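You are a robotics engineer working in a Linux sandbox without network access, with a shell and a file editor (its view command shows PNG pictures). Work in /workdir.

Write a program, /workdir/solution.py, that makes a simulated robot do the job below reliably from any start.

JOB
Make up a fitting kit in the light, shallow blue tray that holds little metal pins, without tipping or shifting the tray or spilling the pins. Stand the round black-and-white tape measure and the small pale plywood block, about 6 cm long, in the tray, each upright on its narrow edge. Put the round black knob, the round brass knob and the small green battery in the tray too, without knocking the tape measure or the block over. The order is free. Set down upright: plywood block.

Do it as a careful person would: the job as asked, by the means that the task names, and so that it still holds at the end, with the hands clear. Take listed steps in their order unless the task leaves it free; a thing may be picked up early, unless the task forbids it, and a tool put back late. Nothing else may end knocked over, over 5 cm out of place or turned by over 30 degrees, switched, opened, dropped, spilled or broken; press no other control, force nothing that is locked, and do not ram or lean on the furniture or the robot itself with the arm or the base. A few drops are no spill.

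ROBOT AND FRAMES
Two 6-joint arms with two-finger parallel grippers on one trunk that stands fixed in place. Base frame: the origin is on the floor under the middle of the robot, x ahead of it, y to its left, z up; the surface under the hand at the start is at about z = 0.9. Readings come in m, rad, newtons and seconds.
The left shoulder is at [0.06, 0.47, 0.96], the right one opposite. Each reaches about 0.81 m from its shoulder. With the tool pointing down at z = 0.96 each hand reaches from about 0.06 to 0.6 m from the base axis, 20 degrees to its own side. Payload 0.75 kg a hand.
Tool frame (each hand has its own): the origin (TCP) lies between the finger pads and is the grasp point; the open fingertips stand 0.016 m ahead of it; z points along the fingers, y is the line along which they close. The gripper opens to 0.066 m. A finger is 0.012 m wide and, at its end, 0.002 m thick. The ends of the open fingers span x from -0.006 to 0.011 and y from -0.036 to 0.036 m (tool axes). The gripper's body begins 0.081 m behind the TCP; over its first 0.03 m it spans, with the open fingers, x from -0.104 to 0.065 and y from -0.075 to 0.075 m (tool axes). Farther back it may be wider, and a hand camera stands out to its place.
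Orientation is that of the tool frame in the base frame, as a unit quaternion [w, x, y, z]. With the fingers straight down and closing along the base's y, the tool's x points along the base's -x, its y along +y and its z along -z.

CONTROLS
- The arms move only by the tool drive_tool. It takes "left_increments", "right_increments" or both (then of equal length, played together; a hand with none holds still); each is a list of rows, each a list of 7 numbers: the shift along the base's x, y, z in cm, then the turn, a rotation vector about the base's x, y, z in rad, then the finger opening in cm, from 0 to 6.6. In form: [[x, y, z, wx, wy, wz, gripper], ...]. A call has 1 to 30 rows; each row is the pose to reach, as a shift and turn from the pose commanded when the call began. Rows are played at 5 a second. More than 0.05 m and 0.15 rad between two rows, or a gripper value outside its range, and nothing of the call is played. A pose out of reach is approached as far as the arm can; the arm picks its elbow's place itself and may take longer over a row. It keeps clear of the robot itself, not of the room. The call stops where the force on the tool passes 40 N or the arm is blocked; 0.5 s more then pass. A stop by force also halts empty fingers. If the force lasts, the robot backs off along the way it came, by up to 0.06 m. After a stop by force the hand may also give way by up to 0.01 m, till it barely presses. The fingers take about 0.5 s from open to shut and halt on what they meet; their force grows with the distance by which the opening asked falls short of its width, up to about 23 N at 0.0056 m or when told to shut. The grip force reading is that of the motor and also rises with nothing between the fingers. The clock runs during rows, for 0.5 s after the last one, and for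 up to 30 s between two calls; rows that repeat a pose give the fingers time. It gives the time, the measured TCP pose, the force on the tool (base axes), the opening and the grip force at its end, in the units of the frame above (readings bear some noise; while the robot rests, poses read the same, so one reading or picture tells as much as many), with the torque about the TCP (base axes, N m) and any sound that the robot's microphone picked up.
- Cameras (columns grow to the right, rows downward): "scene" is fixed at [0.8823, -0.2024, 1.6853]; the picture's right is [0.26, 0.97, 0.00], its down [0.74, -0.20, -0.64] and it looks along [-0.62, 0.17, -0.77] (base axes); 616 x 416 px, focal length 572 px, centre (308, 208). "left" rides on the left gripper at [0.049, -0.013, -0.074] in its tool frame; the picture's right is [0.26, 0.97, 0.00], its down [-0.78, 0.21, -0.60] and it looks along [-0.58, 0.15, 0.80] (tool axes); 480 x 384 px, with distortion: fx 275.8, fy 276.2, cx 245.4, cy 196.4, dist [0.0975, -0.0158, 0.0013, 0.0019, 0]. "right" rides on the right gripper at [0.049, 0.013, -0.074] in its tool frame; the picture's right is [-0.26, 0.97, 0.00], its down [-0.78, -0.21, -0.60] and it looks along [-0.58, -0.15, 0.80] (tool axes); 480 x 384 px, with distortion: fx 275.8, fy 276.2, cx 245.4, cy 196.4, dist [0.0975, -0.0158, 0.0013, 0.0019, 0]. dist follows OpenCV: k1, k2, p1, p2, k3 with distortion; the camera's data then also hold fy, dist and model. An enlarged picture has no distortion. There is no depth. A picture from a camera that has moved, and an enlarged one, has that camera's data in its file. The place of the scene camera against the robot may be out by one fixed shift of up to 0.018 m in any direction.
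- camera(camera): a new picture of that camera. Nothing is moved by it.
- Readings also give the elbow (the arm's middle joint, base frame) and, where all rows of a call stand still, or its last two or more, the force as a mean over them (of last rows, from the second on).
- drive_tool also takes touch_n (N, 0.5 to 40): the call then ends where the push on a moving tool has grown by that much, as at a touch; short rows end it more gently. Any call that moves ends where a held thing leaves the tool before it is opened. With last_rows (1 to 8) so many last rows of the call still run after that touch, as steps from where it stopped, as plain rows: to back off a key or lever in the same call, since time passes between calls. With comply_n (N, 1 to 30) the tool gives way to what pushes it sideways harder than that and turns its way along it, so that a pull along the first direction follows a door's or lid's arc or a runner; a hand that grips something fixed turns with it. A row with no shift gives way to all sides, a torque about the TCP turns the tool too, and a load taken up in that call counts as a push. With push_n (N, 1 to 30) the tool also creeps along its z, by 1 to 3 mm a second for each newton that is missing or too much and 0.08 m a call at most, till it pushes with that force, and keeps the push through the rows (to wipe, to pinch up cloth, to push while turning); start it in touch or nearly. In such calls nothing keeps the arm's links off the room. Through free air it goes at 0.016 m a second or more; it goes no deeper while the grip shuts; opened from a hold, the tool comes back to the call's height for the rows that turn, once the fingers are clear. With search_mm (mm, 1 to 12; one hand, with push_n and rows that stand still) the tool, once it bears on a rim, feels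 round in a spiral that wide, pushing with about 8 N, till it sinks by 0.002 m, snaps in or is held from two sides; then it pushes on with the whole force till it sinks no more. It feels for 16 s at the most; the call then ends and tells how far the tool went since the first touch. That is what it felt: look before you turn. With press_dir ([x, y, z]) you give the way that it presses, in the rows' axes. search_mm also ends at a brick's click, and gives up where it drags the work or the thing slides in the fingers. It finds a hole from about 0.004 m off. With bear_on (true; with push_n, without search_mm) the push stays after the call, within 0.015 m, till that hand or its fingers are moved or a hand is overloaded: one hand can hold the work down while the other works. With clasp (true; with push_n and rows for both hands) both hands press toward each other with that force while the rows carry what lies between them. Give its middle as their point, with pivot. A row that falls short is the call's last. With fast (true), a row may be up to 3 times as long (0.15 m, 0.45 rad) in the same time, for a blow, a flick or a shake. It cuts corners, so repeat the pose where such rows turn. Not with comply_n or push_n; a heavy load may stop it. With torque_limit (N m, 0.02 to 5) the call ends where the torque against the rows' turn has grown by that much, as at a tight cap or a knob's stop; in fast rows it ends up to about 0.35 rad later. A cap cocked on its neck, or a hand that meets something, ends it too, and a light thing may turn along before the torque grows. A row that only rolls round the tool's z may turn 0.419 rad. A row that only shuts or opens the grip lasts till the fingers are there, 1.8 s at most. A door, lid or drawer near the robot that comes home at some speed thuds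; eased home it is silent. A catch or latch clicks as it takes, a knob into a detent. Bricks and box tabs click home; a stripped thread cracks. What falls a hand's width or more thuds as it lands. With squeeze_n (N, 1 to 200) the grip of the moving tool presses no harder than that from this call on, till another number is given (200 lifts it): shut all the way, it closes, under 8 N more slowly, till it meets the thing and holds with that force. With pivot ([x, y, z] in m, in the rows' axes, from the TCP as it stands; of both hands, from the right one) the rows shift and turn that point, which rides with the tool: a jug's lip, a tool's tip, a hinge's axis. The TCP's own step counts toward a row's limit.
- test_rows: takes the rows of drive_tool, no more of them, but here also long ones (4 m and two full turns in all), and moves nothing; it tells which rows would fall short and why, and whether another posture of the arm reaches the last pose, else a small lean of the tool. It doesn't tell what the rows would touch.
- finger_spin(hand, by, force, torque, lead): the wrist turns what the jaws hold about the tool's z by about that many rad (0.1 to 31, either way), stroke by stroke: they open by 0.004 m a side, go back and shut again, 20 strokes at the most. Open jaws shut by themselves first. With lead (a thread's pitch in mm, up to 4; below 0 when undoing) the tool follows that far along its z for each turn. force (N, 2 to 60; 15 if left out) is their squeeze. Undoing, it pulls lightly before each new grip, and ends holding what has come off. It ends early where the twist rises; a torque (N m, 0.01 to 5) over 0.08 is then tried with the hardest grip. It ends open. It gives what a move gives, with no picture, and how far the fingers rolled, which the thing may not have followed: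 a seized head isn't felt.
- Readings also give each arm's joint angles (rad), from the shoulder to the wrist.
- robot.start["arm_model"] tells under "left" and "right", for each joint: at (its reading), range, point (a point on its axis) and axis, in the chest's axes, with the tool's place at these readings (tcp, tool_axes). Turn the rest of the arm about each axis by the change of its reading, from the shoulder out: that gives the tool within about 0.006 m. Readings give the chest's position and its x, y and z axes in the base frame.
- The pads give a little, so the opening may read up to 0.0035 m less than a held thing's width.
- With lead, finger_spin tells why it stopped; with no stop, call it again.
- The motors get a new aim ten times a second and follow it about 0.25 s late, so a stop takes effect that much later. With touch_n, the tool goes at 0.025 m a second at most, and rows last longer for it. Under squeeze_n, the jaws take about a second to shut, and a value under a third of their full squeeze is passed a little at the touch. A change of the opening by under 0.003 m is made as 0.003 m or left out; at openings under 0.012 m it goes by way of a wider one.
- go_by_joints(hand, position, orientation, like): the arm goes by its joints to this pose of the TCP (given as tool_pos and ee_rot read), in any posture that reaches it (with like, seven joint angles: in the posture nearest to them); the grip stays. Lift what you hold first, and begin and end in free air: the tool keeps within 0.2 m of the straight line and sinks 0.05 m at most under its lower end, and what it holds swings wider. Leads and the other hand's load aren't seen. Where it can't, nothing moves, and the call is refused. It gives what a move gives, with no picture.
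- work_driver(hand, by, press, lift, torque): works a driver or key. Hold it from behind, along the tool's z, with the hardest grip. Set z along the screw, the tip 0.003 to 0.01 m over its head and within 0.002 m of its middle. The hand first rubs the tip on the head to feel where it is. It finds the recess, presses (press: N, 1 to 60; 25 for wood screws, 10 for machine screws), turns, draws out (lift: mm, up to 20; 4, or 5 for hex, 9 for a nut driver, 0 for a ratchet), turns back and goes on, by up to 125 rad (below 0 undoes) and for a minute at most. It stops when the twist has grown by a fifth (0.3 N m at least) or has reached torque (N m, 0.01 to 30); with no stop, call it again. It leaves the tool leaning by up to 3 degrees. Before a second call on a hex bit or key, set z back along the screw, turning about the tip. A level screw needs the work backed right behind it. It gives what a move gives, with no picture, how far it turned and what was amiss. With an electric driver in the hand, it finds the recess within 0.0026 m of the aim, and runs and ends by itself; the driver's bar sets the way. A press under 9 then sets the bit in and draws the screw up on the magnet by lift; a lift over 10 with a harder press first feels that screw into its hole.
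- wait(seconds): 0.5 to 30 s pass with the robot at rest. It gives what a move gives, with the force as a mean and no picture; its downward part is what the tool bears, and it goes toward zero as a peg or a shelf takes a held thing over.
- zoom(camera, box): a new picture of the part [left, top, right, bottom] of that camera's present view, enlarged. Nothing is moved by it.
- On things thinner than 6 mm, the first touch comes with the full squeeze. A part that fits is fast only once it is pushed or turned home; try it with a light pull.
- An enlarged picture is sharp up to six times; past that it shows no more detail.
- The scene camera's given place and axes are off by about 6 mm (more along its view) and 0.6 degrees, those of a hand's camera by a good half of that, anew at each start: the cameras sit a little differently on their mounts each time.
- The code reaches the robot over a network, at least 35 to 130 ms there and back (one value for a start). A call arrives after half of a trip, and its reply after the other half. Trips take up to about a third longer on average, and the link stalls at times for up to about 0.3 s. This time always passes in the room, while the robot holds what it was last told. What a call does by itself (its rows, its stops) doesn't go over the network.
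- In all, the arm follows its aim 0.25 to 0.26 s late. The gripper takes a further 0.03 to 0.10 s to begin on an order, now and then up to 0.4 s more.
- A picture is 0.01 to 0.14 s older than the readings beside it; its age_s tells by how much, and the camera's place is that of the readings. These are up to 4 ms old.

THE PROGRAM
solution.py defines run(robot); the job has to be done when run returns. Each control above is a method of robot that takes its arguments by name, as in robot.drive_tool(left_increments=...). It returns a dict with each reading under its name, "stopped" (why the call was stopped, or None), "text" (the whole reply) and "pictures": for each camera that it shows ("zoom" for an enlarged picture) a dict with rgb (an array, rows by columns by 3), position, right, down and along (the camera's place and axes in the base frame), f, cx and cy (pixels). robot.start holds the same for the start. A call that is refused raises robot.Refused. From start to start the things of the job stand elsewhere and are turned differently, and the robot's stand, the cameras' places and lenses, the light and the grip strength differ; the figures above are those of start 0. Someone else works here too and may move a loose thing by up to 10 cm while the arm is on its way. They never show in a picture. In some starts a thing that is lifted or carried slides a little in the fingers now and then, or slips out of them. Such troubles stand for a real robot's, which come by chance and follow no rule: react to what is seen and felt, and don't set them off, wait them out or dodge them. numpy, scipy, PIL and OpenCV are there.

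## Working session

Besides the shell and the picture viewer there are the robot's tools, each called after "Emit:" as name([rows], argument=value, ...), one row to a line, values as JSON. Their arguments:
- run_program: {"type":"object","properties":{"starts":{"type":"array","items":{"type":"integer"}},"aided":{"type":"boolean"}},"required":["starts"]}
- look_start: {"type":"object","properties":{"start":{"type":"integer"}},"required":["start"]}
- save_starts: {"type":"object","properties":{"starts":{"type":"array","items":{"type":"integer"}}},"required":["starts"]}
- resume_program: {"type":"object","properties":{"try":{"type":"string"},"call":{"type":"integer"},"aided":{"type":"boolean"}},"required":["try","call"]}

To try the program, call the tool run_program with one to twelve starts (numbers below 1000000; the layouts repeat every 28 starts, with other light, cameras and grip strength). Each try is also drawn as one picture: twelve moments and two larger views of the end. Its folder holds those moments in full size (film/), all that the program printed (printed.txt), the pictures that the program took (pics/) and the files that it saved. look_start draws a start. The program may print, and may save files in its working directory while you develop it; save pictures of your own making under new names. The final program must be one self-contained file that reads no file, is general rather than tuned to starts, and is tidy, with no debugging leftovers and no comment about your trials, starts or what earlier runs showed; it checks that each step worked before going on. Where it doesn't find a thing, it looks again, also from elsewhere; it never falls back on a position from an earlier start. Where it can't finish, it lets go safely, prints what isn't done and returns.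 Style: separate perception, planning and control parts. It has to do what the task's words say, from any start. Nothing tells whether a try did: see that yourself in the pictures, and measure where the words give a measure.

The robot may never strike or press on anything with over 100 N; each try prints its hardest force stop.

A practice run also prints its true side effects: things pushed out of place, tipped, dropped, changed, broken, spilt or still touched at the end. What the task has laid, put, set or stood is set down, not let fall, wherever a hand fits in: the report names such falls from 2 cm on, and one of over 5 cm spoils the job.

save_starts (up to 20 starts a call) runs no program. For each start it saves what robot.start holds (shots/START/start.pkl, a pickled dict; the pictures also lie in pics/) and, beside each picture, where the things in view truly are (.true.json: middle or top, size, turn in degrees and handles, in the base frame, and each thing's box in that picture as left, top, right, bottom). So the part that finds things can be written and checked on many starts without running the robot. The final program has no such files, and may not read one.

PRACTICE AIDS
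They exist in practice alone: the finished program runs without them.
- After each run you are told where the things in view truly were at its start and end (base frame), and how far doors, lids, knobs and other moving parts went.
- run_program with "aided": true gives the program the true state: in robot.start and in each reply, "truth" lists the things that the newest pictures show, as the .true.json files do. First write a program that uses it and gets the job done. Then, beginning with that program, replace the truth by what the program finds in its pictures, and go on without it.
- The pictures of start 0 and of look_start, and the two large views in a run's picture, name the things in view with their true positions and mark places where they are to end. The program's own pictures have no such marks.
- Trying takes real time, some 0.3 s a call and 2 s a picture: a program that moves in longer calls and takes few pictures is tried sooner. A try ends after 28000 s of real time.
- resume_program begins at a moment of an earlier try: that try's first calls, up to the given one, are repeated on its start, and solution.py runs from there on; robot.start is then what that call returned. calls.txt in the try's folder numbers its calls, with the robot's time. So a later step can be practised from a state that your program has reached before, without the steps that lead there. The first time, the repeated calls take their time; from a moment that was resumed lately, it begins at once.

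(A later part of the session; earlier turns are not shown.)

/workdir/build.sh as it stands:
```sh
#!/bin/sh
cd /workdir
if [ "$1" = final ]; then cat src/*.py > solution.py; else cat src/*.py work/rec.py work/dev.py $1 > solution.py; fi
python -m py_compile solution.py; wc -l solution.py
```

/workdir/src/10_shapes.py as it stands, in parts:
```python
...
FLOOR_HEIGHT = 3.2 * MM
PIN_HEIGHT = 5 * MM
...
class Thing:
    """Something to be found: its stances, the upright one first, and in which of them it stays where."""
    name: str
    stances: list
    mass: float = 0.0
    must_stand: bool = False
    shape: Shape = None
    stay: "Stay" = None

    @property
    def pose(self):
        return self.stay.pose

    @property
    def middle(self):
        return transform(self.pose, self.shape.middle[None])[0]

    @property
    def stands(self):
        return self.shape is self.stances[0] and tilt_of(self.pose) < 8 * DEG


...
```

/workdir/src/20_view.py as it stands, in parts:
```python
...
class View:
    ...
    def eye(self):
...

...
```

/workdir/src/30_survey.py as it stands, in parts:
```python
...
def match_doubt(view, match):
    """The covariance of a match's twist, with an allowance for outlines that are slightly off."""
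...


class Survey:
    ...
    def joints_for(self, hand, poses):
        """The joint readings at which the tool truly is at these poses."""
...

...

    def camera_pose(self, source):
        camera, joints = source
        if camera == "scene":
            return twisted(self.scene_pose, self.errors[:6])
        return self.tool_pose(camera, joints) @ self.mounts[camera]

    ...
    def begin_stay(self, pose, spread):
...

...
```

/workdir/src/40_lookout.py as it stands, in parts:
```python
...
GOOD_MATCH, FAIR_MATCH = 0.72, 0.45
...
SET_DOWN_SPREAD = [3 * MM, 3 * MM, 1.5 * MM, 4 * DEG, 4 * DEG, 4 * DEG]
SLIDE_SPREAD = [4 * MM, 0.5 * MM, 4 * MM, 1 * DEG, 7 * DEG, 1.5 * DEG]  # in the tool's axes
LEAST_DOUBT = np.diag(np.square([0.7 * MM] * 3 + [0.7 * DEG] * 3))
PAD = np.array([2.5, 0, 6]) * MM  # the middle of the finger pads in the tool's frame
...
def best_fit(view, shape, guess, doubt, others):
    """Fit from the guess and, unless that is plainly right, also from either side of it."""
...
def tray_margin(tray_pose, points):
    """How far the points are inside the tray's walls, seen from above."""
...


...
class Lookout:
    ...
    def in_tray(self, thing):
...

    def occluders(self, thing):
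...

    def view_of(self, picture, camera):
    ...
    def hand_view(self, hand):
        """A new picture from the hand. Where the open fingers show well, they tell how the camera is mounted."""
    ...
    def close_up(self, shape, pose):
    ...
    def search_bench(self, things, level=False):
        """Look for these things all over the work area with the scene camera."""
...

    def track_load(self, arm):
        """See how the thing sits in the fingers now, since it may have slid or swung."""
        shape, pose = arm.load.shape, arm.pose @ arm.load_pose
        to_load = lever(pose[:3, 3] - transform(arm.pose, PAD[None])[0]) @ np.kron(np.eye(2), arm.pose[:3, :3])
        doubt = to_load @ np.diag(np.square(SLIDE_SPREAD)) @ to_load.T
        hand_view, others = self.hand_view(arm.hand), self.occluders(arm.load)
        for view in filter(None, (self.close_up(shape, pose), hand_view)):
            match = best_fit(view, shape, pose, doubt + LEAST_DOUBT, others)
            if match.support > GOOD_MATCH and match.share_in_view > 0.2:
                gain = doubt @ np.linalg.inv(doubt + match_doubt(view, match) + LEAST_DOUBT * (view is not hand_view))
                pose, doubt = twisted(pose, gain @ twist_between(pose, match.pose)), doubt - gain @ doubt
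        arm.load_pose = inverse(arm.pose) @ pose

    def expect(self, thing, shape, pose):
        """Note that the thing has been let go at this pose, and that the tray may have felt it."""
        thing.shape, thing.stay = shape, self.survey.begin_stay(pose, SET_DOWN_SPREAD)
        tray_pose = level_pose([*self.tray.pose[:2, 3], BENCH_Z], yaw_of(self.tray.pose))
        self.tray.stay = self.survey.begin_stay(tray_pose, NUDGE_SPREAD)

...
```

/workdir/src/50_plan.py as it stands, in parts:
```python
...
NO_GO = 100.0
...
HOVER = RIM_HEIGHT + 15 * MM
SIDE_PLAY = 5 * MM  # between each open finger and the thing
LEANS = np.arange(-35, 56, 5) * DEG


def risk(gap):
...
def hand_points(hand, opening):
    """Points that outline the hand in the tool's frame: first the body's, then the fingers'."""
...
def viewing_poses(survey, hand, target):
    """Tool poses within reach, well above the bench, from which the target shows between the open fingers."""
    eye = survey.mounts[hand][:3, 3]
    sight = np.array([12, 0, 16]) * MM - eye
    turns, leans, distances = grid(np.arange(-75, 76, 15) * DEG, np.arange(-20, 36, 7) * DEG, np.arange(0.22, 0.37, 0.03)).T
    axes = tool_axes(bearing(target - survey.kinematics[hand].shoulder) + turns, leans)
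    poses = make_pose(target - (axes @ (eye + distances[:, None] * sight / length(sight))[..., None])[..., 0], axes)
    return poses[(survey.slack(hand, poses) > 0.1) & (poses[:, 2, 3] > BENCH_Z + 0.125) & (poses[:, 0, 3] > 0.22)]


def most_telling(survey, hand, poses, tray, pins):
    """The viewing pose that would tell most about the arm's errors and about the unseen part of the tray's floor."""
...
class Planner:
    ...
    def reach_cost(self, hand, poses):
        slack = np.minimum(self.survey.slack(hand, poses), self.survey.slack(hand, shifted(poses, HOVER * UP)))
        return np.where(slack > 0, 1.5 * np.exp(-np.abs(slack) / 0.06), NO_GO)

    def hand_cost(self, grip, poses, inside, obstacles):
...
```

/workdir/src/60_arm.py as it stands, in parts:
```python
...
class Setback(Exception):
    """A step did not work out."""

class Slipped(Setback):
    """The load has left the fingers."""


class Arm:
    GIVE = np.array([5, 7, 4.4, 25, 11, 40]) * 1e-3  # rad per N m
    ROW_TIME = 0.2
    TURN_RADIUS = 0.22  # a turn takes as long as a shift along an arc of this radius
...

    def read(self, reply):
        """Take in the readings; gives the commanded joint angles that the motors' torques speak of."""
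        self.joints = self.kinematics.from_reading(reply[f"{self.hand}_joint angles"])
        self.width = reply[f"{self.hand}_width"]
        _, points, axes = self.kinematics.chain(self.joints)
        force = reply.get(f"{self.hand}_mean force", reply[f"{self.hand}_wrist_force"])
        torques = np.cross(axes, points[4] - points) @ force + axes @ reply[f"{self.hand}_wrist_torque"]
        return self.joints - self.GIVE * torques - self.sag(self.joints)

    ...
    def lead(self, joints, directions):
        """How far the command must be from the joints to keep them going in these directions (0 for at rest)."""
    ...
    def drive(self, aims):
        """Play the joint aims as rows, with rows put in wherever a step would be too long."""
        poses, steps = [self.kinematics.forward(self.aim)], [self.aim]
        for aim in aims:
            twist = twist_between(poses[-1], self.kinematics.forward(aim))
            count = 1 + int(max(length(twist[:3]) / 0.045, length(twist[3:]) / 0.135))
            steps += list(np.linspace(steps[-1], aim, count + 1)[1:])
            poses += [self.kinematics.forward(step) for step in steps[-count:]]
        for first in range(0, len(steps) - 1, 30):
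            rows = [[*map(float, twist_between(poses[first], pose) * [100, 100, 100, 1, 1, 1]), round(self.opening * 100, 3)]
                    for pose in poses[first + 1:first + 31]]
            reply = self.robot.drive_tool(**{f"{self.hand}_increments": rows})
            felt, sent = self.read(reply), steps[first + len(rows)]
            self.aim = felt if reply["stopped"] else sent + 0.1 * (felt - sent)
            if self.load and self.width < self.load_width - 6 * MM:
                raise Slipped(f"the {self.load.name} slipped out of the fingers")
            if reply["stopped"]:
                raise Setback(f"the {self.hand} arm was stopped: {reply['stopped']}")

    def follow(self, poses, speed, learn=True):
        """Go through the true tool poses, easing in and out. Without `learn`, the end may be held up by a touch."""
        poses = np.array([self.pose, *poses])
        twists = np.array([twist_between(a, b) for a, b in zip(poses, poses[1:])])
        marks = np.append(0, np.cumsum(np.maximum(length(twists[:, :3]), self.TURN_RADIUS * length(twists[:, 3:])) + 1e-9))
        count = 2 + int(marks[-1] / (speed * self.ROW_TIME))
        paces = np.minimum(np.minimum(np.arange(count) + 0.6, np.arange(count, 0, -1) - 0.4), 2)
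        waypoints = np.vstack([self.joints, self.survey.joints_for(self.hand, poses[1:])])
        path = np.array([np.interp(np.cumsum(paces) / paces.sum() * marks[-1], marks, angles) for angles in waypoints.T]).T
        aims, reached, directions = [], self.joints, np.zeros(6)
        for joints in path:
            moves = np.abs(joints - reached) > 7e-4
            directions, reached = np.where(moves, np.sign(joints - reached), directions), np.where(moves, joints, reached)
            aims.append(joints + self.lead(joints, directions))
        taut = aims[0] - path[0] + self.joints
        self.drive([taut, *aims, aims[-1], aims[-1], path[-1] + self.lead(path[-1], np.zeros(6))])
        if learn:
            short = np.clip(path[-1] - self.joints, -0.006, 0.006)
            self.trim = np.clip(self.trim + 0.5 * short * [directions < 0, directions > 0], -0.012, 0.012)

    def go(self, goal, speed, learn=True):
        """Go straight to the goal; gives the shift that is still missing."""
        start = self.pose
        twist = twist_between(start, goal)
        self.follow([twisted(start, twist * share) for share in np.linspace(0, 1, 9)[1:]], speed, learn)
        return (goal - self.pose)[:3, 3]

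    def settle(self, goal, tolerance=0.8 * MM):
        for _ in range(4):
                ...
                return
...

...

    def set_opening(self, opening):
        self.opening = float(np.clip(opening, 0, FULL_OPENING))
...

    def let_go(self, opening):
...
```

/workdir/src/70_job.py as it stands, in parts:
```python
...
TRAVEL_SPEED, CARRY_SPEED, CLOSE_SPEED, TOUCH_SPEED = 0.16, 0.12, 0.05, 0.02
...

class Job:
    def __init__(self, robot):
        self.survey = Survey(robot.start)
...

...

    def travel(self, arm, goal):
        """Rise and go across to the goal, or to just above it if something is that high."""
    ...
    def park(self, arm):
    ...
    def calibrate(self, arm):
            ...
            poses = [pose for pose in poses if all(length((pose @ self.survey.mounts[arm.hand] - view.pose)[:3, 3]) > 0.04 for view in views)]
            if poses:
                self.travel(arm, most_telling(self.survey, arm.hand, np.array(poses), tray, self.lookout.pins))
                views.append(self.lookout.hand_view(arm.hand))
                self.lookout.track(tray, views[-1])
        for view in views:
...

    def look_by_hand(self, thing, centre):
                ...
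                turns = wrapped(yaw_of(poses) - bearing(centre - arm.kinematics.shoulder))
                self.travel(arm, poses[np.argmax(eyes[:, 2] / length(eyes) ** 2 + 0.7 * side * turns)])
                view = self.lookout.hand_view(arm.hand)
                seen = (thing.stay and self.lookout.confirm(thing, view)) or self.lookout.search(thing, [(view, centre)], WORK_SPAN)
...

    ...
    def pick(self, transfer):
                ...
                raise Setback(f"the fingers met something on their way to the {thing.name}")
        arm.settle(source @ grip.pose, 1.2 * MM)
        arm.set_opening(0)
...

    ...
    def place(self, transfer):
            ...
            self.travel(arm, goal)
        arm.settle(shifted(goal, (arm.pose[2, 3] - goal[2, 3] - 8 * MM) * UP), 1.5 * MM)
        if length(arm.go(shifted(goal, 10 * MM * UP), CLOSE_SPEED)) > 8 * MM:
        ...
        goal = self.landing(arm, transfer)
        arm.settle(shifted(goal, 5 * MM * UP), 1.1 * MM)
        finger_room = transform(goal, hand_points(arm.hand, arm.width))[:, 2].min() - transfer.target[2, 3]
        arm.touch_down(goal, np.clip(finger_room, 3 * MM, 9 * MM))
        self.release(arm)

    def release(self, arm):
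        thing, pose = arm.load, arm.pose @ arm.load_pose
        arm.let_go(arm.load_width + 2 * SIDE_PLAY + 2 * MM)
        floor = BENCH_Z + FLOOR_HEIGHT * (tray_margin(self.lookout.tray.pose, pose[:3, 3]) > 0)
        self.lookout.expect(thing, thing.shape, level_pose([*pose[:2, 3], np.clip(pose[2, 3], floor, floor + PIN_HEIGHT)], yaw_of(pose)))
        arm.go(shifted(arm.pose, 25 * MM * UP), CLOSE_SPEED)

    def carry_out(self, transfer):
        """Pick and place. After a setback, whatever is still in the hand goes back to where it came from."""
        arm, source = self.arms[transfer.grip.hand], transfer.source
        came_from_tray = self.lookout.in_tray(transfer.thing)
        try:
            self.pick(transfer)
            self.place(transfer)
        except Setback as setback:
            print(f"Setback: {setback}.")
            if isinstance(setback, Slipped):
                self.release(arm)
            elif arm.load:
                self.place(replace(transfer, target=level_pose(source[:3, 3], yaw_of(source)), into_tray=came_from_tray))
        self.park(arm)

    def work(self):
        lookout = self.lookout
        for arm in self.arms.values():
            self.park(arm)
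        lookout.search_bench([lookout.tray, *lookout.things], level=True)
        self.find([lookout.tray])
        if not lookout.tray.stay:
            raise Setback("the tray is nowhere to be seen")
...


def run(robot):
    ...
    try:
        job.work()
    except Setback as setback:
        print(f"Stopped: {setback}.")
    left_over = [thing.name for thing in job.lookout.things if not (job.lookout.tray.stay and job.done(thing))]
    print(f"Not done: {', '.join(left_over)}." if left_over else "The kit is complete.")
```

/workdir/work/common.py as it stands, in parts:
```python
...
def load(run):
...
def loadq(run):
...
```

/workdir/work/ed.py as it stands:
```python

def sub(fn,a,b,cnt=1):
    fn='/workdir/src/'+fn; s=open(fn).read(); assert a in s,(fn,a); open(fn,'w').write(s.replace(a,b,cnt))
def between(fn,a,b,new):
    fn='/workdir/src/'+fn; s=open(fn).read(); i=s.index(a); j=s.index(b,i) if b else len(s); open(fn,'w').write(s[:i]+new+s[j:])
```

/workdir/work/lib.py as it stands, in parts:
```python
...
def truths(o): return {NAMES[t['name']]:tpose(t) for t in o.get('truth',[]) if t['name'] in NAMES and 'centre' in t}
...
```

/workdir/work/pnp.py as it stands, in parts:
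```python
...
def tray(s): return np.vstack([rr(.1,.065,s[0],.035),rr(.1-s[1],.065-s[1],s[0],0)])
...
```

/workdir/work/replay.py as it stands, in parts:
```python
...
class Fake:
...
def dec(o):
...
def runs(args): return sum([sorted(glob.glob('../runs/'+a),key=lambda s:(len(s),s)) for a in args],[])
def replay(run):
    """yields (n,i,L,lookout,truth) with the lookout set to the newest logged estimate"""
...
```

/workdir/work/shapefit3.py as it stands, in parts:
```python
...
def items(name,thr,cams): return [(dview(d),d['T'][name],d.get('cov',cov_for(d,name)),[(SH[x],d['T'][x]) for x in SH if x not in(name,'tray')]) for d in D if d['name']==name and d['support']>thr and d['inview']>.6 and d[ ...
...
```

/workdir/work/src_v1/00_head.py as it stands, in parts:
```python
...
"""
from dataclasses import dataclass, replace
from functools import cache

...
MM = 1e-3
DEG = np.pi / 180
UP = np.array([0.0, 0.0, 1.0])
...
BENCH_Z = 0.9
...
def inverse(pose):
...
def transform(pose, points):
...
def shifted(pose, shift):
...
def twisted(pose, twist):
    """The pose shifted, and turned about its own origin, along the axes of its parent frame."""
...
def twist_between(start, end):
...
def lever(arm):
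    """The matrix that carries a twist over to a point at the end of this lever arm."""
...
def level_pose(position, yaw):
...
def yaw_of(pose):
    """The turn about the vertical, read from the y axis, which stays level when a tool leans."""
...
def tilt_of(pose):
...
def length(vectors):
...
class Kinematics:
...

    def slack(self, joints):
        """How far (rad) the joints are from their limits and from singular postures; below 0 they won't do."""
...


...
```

```bash
cd /workdir/work && cat > e1.py <<'EOF'
from ed import *
sub('00_head.py','''    def slack(self, joints):''','''    def bend(self, joints):
        return joints[..., 2] - self.straight

    def slack(self, joints):''')
sub('00_head.py','''from dataclasses import dataclass, replace
''','''from contextlib import contextmanager
from dataclasses import dataclass, replace
''')
sub('50_plan.py','''LEANS = np.arange(-35, 56, 5) * DEG
''','''LEANS = np.arange(-35, 56, 5) * DEG
STRETCHED = 0.75  # with less bend (rad) in the elbow, the arm is hard to steer
''')
sub('50_plan.py','''    return poses[(survey.slack(hand, poses) > 0.1) & (poses[:, 2, 3] > BENCH_Z + 0.125) & (poses[:, 0, 3] > 0.22)]
''','''    easy = (survey.slack(hand, poses) > 0.1) & (survey.bend(hand, poses) > STRETCHED)
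    return poses[easy & (poses[:, 2, 3] > BENCH_Z + 0.125) & (poses[:, 0, 3] > 0.22)]
''')
sub('30_survey.py','''    def camera_pose(self, source):''','''    def bend(self, hand, poses):
        return self.kinematics[hand].bend(self.joints_for(hand, poses))

    def camera_pose(self, source):''')
sub('50_plan.py','''        slack = np.minimum(self.survey.slack(hand, poses), self.survey.slack(hand, shifted(poses, HOVER * UP)))
        return np.where(slack > 0, 1.5 * np.exp(-np.abs(slack) / 0.06), NO_GO)
''','''        kinematics = self.survey.kinematics[hand]
        down, hovering = (self.survey.joints_for(hand, shifted(poses, height * UP)) for height in (0, HOVER))
        slack = np.minimum(kinematics.slack(down), kinematics.slack(hovering))
        stretch = np.interp(kinematics.bend(hovering), [0.3, 0.45, STRETCHED + 0.05], [3, 0.5, 0])
        return np.where(slack > 0, 1.5 * np.exp(-np.abs(slack) / 0.06) + stretch, NO_GO)
''')
sub('60_arm.py','''class Slipped(Setback):
    """The load has left the fingers."""
''','''class Slipped(Setback):
    """The load has left the fingers."""


class Halted(Setback):
    """The robot has cut a move short."""
''')
sub('60_arm.py','''            reply = self.robot.drive_tool(**{f"{self.hand}_increments": rows})
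''','''            try:
                reply = self.robot.drive_tool(**{f"{self.hand}_increments": rows})
            except self.robot.Refused as refusal:
                raise Setback(f"the {self.hand} arm refused a move ({refusal})") from refusal
''')
sub('60_arm.py','''raise Setback(f"the {self.hand} arm was stopped: {reply['stopped']}")''','''raise Halted(f"the {self.hand} arm was stopped ({reply['stopped']})")''')
between('60_arm.py','    def follow(self, poses','    def go(self','''    def staggered(self, path):
        """Where the arm is stretched, the friction of shoulder and elbow turning against each other reads as a force
        that would stop it. There the path is changed so that they take turns, first the one that raises the hand."""
        for before, after in zip([self.joints, *path], path):
            step = after - before
            if step[1] * step[2] > 0 or min(map(self.kinematics.bend, (before, after))) > STRETCHED:
                yield after
                continue
            count = 1 + int(abs(step[2]) / 0.07)
            lowering = np.maximum(step, 0) * [0, 1, 1, 0, 0, 0] / count
            lowering[4] = -lowering.sum()
            for joints in np.linspace(before, after, count + 1)[1:]:
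                yield from (joints - lowering, joints - lowering, joints, joints)

    def pull_along(self, path):
        """Lead the joints along the path and let up at its end; gives the directions in which they arrived."""
        path, leads, reached, directions = np.array(list(self.staggered(path))), [], self.joints, np.zeros(6)
        for joints in path:
            moves = np.abs(joints - reached) > 7e-4
            if moves[1:3].any() and self.kinematics.bend(joints) < STRETCHED:
                directions[1:3] = 0
            directions, reached = np.where(moves, np.sign(joints - reached), directions), np.where(moves, joints, reached)
            leads.append(self.lead(joints, directions))
        aims = path + leads
        self.drive([self.joints + leads[0], *aims, aims[-1], aims[-1], path[-1] + self.lead(path[-1], np.zeros(6))])
        return directions

    def follow(self, poses, speed, learn=True):
        """Go through the true tool poses, easing in and out. Without `learn`, the end may be held up by a touch."""
        poses = np.array([self.pose, *poses])
        twists = np.array([twist_between(a, b) for a, b in zip(poses, poses[1:])])
        marks = np.append(0, np.cumsum(np.maximum(length(twists[:, :3]), self.TURN_RADIUS * length(twists[:, 3:])) + 1e-9))
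        count = 2 + int(marks[-1] / (speed * self.ROW_TIME))
        paces = np.minimum(np.minimum(np.arange(count) + 0.6, np.arange(count, 0, -1) - 0.4), 2)
        waypoints = np.vstack([self.joints, self.survey.joints_for(self.hand, poses[1:])])
        path = np.array([np.interp(np.cumsum(paces) / paces.sum() * marks[-1], marks, angles) for angles in waypoints.T]).T
        for tries_left in range(4, -1, -1):
            try:
                directions = self.pull_along(path)
                break
            except Halted:
                if not tries_left or self.kinematics.bend(self.joints) > STRETCHED + 0.15:
                    raise
                path = path[length(path - self.joints).argmin():]
        if learn:
            short = np.clip(path[-1] - self.joints, -0.006, 0.006)
            self.trim = np.clip(self.trim + 0.25 * short * [directions < 0, directions > 0], -0.012, 0.012)

''')
between('60_arm.py','    def settle(self','    def set_opening','''    def settle(self, goal):
        for _ in range(4):
            if length((goal - self.pose)[:3, 3] * [1, 1, 0.4]) < 1.3 * MM:
                return
            self.go(goal, 0.04)

    def touch_down(self, goal, deepest):
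        """Lower the tool toward the goal and on, step by step, till something holds it up."""
        for depth in np.arange(2 * MM, deepest, 4 * MM):
            height = self.pose[2, 3]
            short = -self.go(shifted(goal, -depth * UP), 0.02, learn=False)[2]
            if short > 2 * MM and height - self.pose[2, 3] < 1.2 * MM:
                return

''')
sub('70_job.py','arm.settle(source @ grip.pose, 1.2 * MM)','arm.settle(source @ grip.pose)')
sub('70_job.py','- 8 * MM) * UP), 1.5 * MM)','- 8 * MM) * UP))')
sub('70_job.py','''        arm.settle(shifted(goal, 5 * MM * UP), 1.1 * MM)
        finger_room = transform(goal, hand_points(arm.hand, arm.width))[:, 2].min() - transfer.target[2, 3]
        arm.touch_down(goal, np.clip(finger_room, 3 * MM, 9 * MM))
''','''        arm.settle(shifted(goal, 5 * MM * UP))
        arm.touch_down(goal, 12 * MM)
''')
between('70_job.py','    def release(self, arm):','    def work(self):','''    def release(self, arm):
        thing, pose = arm.load, arm.pose @ arm.load_pose
        floor = BENCH_Z + FLOOR_HEIGHT * (tray_margin(self.lookout.tray.pose, pose[:3, 3]) > 0)
        self.lookout.expect(thing, level_pose([*pose[:2, 3], np.clip(pose[2, 3], floor, floor + PIN_HEIGHT)], yaw_of(pose)))
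        arm.let_go(arm.load_width + 2 * SIDE_PLAY + 2 * MM)
        arm.go(shifted(arm.pose, 25 * MM * UP), CLOSE_SPEED)

    def unload(self, transfer):
        """The last resort: lower the load onto whatever is under it."""
        arm = self.arms[transfer.grip.hand]
        with carrying_on():
            arm.touch_down(shifted(arm.pose, -6 * MM * UP), (arm.pose @ arm.load_pose)[2, 3] - BENCH_Z + 6 * MM)
        self.release(arm)

    def carry_out(self, transfer):
        """Pick and place. What can't be placed goes back to where it came from."""
        arm, source = self.arms[transfer.grip.hand], transfer.source
        way_back = replace(transfer, target=level_pose(source[:3, 3], yaw_of(source)), into_tray=self.lookout.in_tray(transfer.thing))
        with carrying_on():
            self.pick(transfer)
        for step, way in ((self.place, transfer), (self.place, transfer), (self.place, way_back), (self.unload, transfer)):
            with carrying_on():
                if arm.load and not arm.slipped:
                    step(way)
        if arm.load:
            self.release(arm)
        self.park(arm)

''')
sub('70_job.py','''class Job:
''','''@contextmanager
def carrying_on():
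    """Report a setback, and go on after the block in which it came."""
    try:
        yield
    except Setback as setback:
        print(f"Setback: {setback}.")


class Job:
''')
sub('60_arm.py','''class Slipped(Setback):
    """The load has left the fingers."""


''','')
sub('60_arm.py','''            if self.load and self.width < self.load_width - 6 * MM:
                raise Slipped(''','''            if self.slipped:
                raise Setback(''')
sub('60_arm.py','''    def read(self, reply):''','''    @property
    def slipped(self):
        return self.load is not None and self.width < self.load_width - 6 * MM

    def read(self, reply):''')
sub('40_lookout.py','''    def expect(self, thing, shape, pose):''','''    def expect(self, thing, pose):''')
sub('40_lookout.py','''thing.shape, thing.stay = shape, self.survey.begin_stay(pose, SET_DOWN_SPREAD)''','''thing.stay = self.survey.begin_stay(pose, SET_DOWN_SPREAD)''')
sub('70_job.py','''            if poses:
                self.travel(arm, most_telling(self.survey, arm.hand, np.array(poses), tray, self.lookout.pins))
''','''            if poses:
                with carrying_on():
                    self.travel(arm, most_telling(self.survey, arm.hand, np.array(poses), tray, self.lookout.pins))
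''')
sub('70_job.py','''                self.travel(arm, poses[np.argmax(eyes[:, 2] / length(eyes) ** 2 + 0.7 * side * turns)])
''','''                with carrying_on():
                    self.travel(arm, poses[np.argmax(eyes[:, 2] / length(eyes) ** 2 + 0.7 * side * turns)])
''')
sub('70_job.py','''    try:
        job.work()
    except Setback as setback:
        print(f"Stopped: {setback}.")
''','''    with carrying_on():
        job.work()
''')
sub('10_shapes.py','''        return self.shape is self.stances[0] and tilt_of(self.pose) < 8 * DEG
''','''        """Whether it is upright, and rests neither on a pin at one side nor on another thing."""
        return self.shape is self.stances[0] and abs(self.pose[2, 1]) < np.sin(7 * DEG) and tilt_of(self.pose) < 15 * DEG
''')
between('40_lookout.py','    def track_load(self, arm):','    def expect(self','''    def fit_load(self, arm, views, spread):
        """How well the views bear out that the load has moved in the fingers by about this spread; and its pose if so."""
        shape, pose, supports = arm.load.shape, arm.pose @ arm.load_pose, []
        to_load = lever(pose[:3, 3] - transform(arm.pose, PAD[None])[0]) @ np.kron(np.eye(2), arm.pose[:3, :3])
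        doubt = to_load @ np.diag(np.square(spread)) @ to_load.T
        for view in views:
            match = best_fit(view, shape, pose, doubt + LEAST_DOUBT, self.occluders(arm.load))
            supports.append(match.support if match.share_in_view > 0.2 else 0.0)
            if supports[-1] > GOOD_MATCH:
                gain = doubt @ np.linalg.inv(doubt + match_doubt(view, match) + LEAST_DOUBT * (view.source[0] == "scene"))
                pose, doubt = twisted(pose, gain @ twist_between(pose, match.pose)), doubt - gain @ doubt
        return np.mean(supports), pose

    def track_load(self, arm):
        """See how the thing sits in the fingers now. A slide has to show plainly to be believed, a swing more so."""
        views = [view for view in (self.close_up(arm.load.shape, arm.pose @ arm.load_pose), self.hand_view(arm.hand)) if view]
        supports, poses = zip(*(self.fit_load(arm, views, spread) for spread in (SEATED_SPREAD, SLID_SPREAD, SWUNG_SPREAD)))
        arm.load_pose = inverse(arm.pose) @ poses[np.argmax(np.subtract(supports, [0, 0.04, 0.12]))]

''')
sub('40_lookout.py','''SLIDE_SPREAD = [4 * MM, 0.5 * MM, 4 * MM, 1 * DEG, 7 * DEG, 1.5 * DEG]  # in the tool's axes
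''','''SEATED_SPREAD = [1.5 * MM, 0.5 * MM, 1.5 * MM, 1 * DEG, 0.7 * DEG, 1 * DEG]  # this and the next two in the tool's axes
SLID_SPREAD = [5 * MM, 0.5 * MM, 5 * MM, 1 * DEG, 0.7 * DEG, 1 * DEG]
SWUNG_SPREAD = [4 * MM, 0.5 * MM, 4 * MM, 1 * DEG, 8 * DEG, 1.5 * DEG]
''')
EOF
python e1.py && ../build.sh && cat q3.py loads.py
```

```text
1880 solution.py
from replay import *
ims=[]
for run in runs(sys.argv[2:]):
    for n,i,L,lk,T in replay(run):
        name,k,o=L[i]
        if k.get('tag')=='load0':
            arm=[a for a in lk.arms.values() if a.load][0]
            if arm.load.name!=sys.argv[1] or L[i+2][0]!='zoom': continue
            shape=arm.load.shape; pose=arm.pose@inverse(lk.grip); oc=lk.occluders(arm.load)
            to_load = lever(pose[:3, 3] - transform(arm.pose, PAD[None])[0]) @ np.kron(np.eye(2), arm.pose[:3, :3]); doubt = to_load @ np.diag(np.square(SLIDE_SPREAD)) @ to_load.T
            x=T[arm.load.name]; tr=(np.array(x['centre'])+lk.off-transform(pose,shape.middle[None])[0])@arm.pose[:3,:3]*1e3; s=f"{run.split('start')[1]}#{n}"; txt=''
            for j in (2,1):
                v=lk.view_of(list(dec(L[i+j][2])['pictures'].values())[0],L[i+j][1]['camera'])
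                m=best_fit(v,shape,pose,doubt+LEAST_DOUBT,oc); m0=best_fit(v,shape,pose,LEAST_DOUBT*(1+2*(j==2)),oc); Li=np.linalg.inv(to_load); u=np.array([1e3,1e3,1e3,57,57,57])
                txt+=f" | s{m.support:.2f}/{m0.support:.2f} v{m.share_in_view:.1f} {(Li@twist_between(pose,m.pose)*u)[[0,2,4]]}+-{(np.sqrt(np.diag(np.linalg.inv(np.linalg.inv(Li@match_doubt(v,m)@Li.T)+np.diag(1/np.square(SLIDE_SPREAD)))))*u)[[0,2,4]]}"
                ims.append(showfit(v,shape,m.pose,oc,label=s))
            print(s,'true',tr[[0,2]],txt)
sheet(ims[:24],6,'p.png')
from lib import *
R={}
for run in sum([sorted(glob.glob('../runs/'+a),key=lambda s:(len(s),s)) for a in sys.argv[1:]],[]):
    T={}; n=-1; off=np.zeros(3)
    for name,k,o in loadq(run):
        n+=name!='note'
        for x in o.get('truth',[]):
            if x['name'] in NAMES and 'centre' in x: T[NAMES[x['name']]]=x
        if name=='note' and k['tag']=='track': off=(k['est']['tray'][1]-tpose(T['tray']))[:3,3]
        if name=='note' and k['tag']=='load0': l0=k['load']
        if name=='note' and k['tag']=='load':
            P=k['tool']@k['load']; x=T[k['name']]; m=SH[k['name']].middle[None]
            if x.get('tilt',0)<40: R.setdefault(k['name'],[]).append((run.split('start')[1]+f'#{n}',*((transform(P,m)[0]-x['centre']-off)*1e3),tilt_of(P)/DEG,x.get('tilt',0),length(transform(k['load'],SH[k['name']].hold[None])-transform(l0,SH[k['name']].hold[None]))[0]*1e3))
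for a,r in R.items():
    v=np.array([x[1:] for x in r]); print(a,len(r),'rms',np.sqrt((v[:,:3]**2).mean(0)),'meanz %.1f'%v[:,2].mean(),'tilt est/true',v[:,3:5].mean(0))
    for x in r:
        if length(np.array(x[1:4]))>3.5 or abs(x[4]-x[5])>3 or x[6]>4.5: print('    ',x[0],np.array(x[1:]))
```

```bash
cd /workdir/work && cat > q4.py <<'EOF'
from replay import *
R={}
for run in runs(sys.argv[1:]):
    for n,i,L,lk,T in replay(run):
        name,k,o=L[i]
        if k.get('tag')=='load0':
            arm=[a for a in lk.arms.values() if a.load][0]
            P={L[i+j][1]['camera']:dec(L[i+j][2]) for j in (1,2) if L[i+j][0] in('zoom','camera')}
            if len(P)<2: continue
            if not getattr(arm,'seen',None) is lk.grip: arm.load_pose=k['load']; arm.seen=lk.grip
            views=[lk.view_of(list(P[c]['pictures'].values())[0],c) for c in ('scene',arm.hand)]
            S,Q=zip(*(lk.fit_load(arm,views,s) for s in (SEATED_SPREAD,SLID_SPREAD,SWUNG_SPREAD)))
            b=np.argmax(np.subtract(S,[0,.04,.12])); x=T[arm.load.name]; sh=arm.load.shape
            E=[(transform(q,sh.middle[None])[0]-x['centre']-lk.off)*1e3 for q in Q]
            arm.load_pose=inverse(arm.pose)@Q[b]
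            if x.get('tilt',0)>40: continue
            R.setdefault(arm.load.name,[]).append([*E[b],tilt_of(Q[b])/DEG-x.get('tilt',0)])
            if b or length(E[b])>3.5 or abs(R[arm.load.name][-1][3])>3 or max(S)<.7: print(run[8:],n,arm.load.name,b,np.array(S)*100,'tilts',np.array([tilt_of(q)/DEG for q in Q]),'true',x.get('tilt',0),*E)
for a,r in R.items(): r=np.array(r); print(a,len(r),'rms',np.sqrt((r**2).mean(0)),'mean',r.mean(0))
EOF
python q4.py '005_*' '006_*' '007_*'
```

```text
006_start5 405 tape measure 1 [58.4 86.  86. ] tilts [1.6 0.9 2. ] true 1 [-1.2 -1.7  5.3] [-1.  -1.8 -0.5] [-1.2 -2.1 -0.4]
007_start2 79 brass knob 0 [43.5 43.5 43.6] tilts [0.6 0.5 1.3] true 0 [-2.3 -0.5 -1.8] [-1.8 -0.2 -2.2] [-2.  -0.4 -2.2]
007_start2 89 brass knob 0 [38.6 36.4 36.4] tilts [0.7 1.  2.2] true 1 [-2.5 -1.8 -0.1] [-4.5 -2.6  1. ] [-4.7 -2.7  1.1]
007_start7 228 black knob 0 [45.9 48.2 48.2] tilts [0.  0.2 0.1] true 0 [-0.7 -1.2  0.6] [-0.4 -0.1 -1. ] [-0.4 -0.2 -0.8]
007_start7 238 black knob 0 [49.6 49.6 49.6] tilts [0.1 0.  0.1] true 1 [-1.5 -1.  -0.8] [-1.3 -0.2 -1.7] [-1.3 -0.3 -1.6]
007_start7 273 brass knob 0 [50. 50. 50.] tilts [0.4 0.3 1.4] true 0 [1.9 2.4 7.1] [1.5 2.2 1.1] [1.6 2.4 2.1]
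007_start7 284 brass knob 0 [50. 50. 50.] tilts [0.6 0.5 0.8] true 1 [1.8 0.6 6.8] [1.4 0.3 1.2] [1.4 0.4 2.1]
007_start7 369 tape measure 1 [73.  80.6 75.9] tilts [0.3 1.3 6.6] true 0 [0.6 0.5 0.4] [ 1.   0.4 -0.4] [ 2.3  1.  -5.4]
007_start8 248 tape measure 1 [91.5 99.1 98.8] tilts [0.2 0.2 1.1] true 0 [-0.8 -0.4 -0.4] [-0.6 -0.4 -0.6] [-0.7 -0.4 -0.7]
007_start9 263 plywood block 1 [82.2 97.4 98.3] tilts [1.4 0.5 0.9] true 0 [-1.5 -0.6 -0.7] [-1.8 -0.6 -1.8] [-1.8 -0.7 -2. ]
007_start10 176 black knob 1 [42.5 48.6 49.4] tilts [0.8 0.6 0.9] true 1 [ 0.4 -0.8 -0.6] [ 0.8  0.1 -2.2] [ 0.8  0.1 -2.1]
007_start10 186 black knob 0 [50.  49.3 49.3] tilts [0.3 0.4 0.5] true 1 [-0.4  0.9 -1.9] [-0.6  0.4 -1.3] [-0.6  0.4 -1.3]
007_start10 227 plywood block 1 [91.3 97.8 98.7] tilts [1.  1.3 1.8] true 2 [-0.7  0.6  0.1] [-0.7  0.3 -0.9] [-0.7  0.5 -0.8]
007_start11 358 tape measure 1 [62.5 89.  90. ] tilts [0.7 0.6 1. ] true 1 [ 0.3 -7.8  5.2] [-0.3 -0.8  0.7] [-0.4 -0.7  0.7]
black knob 13 rms [0.8 1.  1.2 0.6] mean [-0.1 -0.4 -1.  -0.1]
tape measure 15 rms [0.8 1.2 1.2 1.1] mean [-0.5 -0.8  0.3  0.1]
brass knob 12 rms [1.5 1.2 3.1 0.5] mean [-0.4 -0.2  0.1  0. ]
plywood block 12 rms [1.  0.9 1.5 0.6] mean [-0.3 -0.3 -1.2 -0.2]
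battery 17 rms [0.6 0.9 1.2 1. ] mean [-0.3  0.  -1.1 -0.5]
```

```bash
cd /workdir/work && cat > e2.py <<'EOF'
from ed import *
sub('40_lookout.py','''SEATED_SPREAD = [1.5 * MM, 0.5 * MM, 1.5 * MM, 1 * DEG, 0.7 * DEG, 1 * DEG]  # this and the next two in the tool's axes
SLID_SPREAD = [5 * MM, 0.5 * MM, 5 * MM, 1 * DEG, 0.7 * DEG, 1 * DEG]
''','''SLID_SPREAD = [3.5 * MM, 0.5 * MM, 4.5 * MM, 1 * DEG, 0.7 * DEG, 1 * DEG]  # this and the next in the tool's axes
''')
sub('40_lookout.py','''A slide has to show plainly to be believed, a swing more so."""''','''It may have slid; a swing has to show plainly to be believed."""''')
sub('40_lookout.py','''        supports, poses = zip(*(self.fit_load(arm, views, spread) for spread in (SEATED_SPREAD, SLID_SPREAD, SWUNG_SPREAD)))
        arm.load_pose = inverse(arm.pose) @ poses[np.argmax(np.subtract(supports, [0, 0.04, 0.12]))]
''','''        (slid_support, slid), (swung_support, swung) = (self.fit_load(arm, views, spread) for spread in (SLID_SPREAD, SWUNG_SPREAD))
        arm.load_pose = inverse(arm.pose) @ (swung if swung_support > slid_support + 0.08 else slid)
''')
EOF
python e2.py && sed -i 's/(SEATED_SPREAD,SLID_SPREAD,SWUNG_SPREAD)/(SLID_SPREAD,SWUNG_SPREAD)/; s/\[0,.04,.12\]/[0,.08]/' q4.py && python q4.py '005_*' '006_*' '007_*'; cat > q5.py <<'EOF'
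from replay import *
import resource
for run in runs(sys.argv[1:]):
    L=loadq(run); r=Fake(dec(L[0][2])); job=Job(r); lk=job.lookout
    Z=[(k['box'],dec(o)) for n,k,o in L[:120] if n=='zoom']
    for n,k,o in L:
        if n=='drive_tool':
            for a in job.arms.values(): a.read(o)
        if n=='zoom': break
    r.zoom=lambda camera,box: min(Z,key=lambda z:np.abs(np.subtract(z[0],box)).sum())[1]
    t=time.time(); m=lk.search_bench([lk.tray,*lk.things],level=True); T=truths(L[0][2])
    print(run[8:],[x.name for x in m],round(time.time()-t),resource.getrusage(0).ru_maxrss//1024,[length(x.pose[:2,3]-T[x.name][:2,3]).round(3) for x in [lk.tray]+lk.things if x.stay and x.name in T])
EOF
python q5.py 007_start3 007_start6
```

```text
007_start2 79 brass knob 0 [43.5 43.6] tilts [0.5 1.3] true 0 [-1.8 -0.2 -2.2] [-2.  -0.4 -2.2]
007_start2 89 brass knob 0 [36.4 36.3] tilts [1.  2.2] true 1 [-4.1 -2.5  0.8] [-4.6 -2.7  1. ]
007_start7 228 black knob 0 [48.2 48.2] tilts [0.2 0.1] true 0 [-0.4 -0.1 -1. ] [-0.4 -0.2 -0.8]
007_start7 238 black knob 0 [49.6 49.6] tilts [0.1 0.1] true 1 [-1.2  0.1 -2. ] [-1.2  0.1 -2. ]
007_start7 273 brass knob 0 [50. 50.] tilts [0.4 1.4] true 0 [1.6 2.3 1.7] [1.6 2.4 2.1]
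007_start7 284 brass knob 0 [50. 50.] tilts [0.5 0.7] true 1 [1.2 0.3 0.2] [1.2 0.3 0.3]
007_start7 379 tape measure 0 [71.9 74. ] tilts [4.3 6.6] true 1 [ 0.6 -0.2 -1.8] [ 1.8 -0.3 -0.8]
007_start10 176 black knob 0 [49.4 49.4] tilts [0.7 0.9] true 1 [ 0.8  0.2 -2.2] [ 0.8  0.1 -2.1]
007_start10 186 black knob 0 [49.3 49.3] tilts [0.7 0.7] true 1 [-0.5  0.4 -1.3] [-0.5  0.4 -1.3]
black knob 13 rms [0.7 0.7 1.5 0.5] mean [-0.1 -0.1 -1.3 -0. ]
tape measure 15 rms [0.9 1.1 1.  1.3] mean [-0.6 -0.7 -0.2  0.2]
brass knob 12 rms [1.6 1.3 1.7 0.5] mean [-0.6 -0.2 -1.1 -0. ]
plywood block 12 rms [1.1 1.  1.4 0.6] mean [-0.3 -0.3 -1.1 -0.1]
battery 17 rms [0.6 0.9 1.3 1. ] mean [-0.2  0.1 -1.2 -0.5]Traceback (most recent call last):
  File "/workdir/work/q5.py", line 11, in <module>
    t=time.time(); m=lk.search_bench([lk.tray,*lk.things],level=True); T=truths(L[0][2])
                     ~~~~~~~~~~~~~~~^^^^^^^^^^^^^^^^^^^^^^^^^^^^^^^^^
  File "/workdir/src/40_lookout.py", line 203, in search_bench
    return [thing for thing in things if not self.search(thing, places, WORK_SPAN, level)]
                                             ~~~~~~~~~~~^^^^^^^^^^^^^^^^^^^^^^^^^^^^^^^^^
  File "/workdir/src/40_lookout.py", line 186, in search
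    finds = [(match, view) for view, centre in places if view for match in search_for_shape(view, stances, centre, span, others)]
                                                                           ~~~~~~~~~~~~~~~~^^^^^^^^^^^^^^^^^^^^^^^^^^^^^^^^^^^^^
  File "/workdir/src/20_view.py", line 263, in search_for_shape
    for hit in scan_for_shape(view, search_maps, shape, level_pose(spot, yaws), 1.1 * span / cells)]
               ~~~~~~~~~~~~~~^^^^^^^^^^^^^^^^^^^^^^^^^^^^^^^^^^^^^^^^^^^^^^^^^^^^^^^^^^^^^^^^^^^^^^
  File "/workdir/src/20_view.py", line 249, in scan_for_shape
    scores = sum(weight * maps[direction, y:y + height, x:x + width]
             ~~~^^^^^^^^^^^^^^^^^^^^^^^^^^^^^^^^^^^^^^^^^^^^^^^^^^^^
                 for weight, direction, (x, y) in zip(weights, directions, corners.astype(int))).ravel() * allowed
                 ^^^^^^^^^^^^^^^^^^^^^^^^^^^^^^^^^^^^^^^^^^^^^^^^^^^^^^^^^^^^^^^^^^^^^^^^^^^^^^^
  File "/workdir/src/20_view.py", line 249, in <genexpr>
    scores = sum(weight * maps[direction, y:y + height, x:x + width]
                          ~~~~^^^^^^^^^^^^^^^^^^^^^^^^^^^^^^^^^^^^^^
TypeError: list indices must be integers or slices, not tuple
```

```bash
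cd /workdir/work && cat > e3.py <<'EOF'
from ed import *
sub('20_view.py','maps[direction, y:y + height, x:x + width]','maps[direction][y:y + height, x:x + width]')
sub('40_lookout.py','4.5 * MM, 1 * DEG, 0.7 * DEG, 1 * DEG]','4.5 * MM, 0.7 * DEG, 0.4 * DEG, 1 * DEG]')
EOF
python e3.py; python q5.py 007_start3 007_start6; ../build.sh; free -m
```

```text
007_start3 [] 12 225 [np.float64(0.019), np.float64(0.021), np.float64(0.018), np.float64(0.018), np.float64(0.021), np.float64(0.02)]
007_start6 [] 11 226 [np.float64(0.009), np.float64(0.01), np.float64(0.009), np.float64(0.009), np.float64(0.01), np.float64(0.009)]
1879 solution.py
               total        used        free      shared  buff/cache   available
Mem:            3984         377        3284          13         546        3607
Swap:              0           0           0
```

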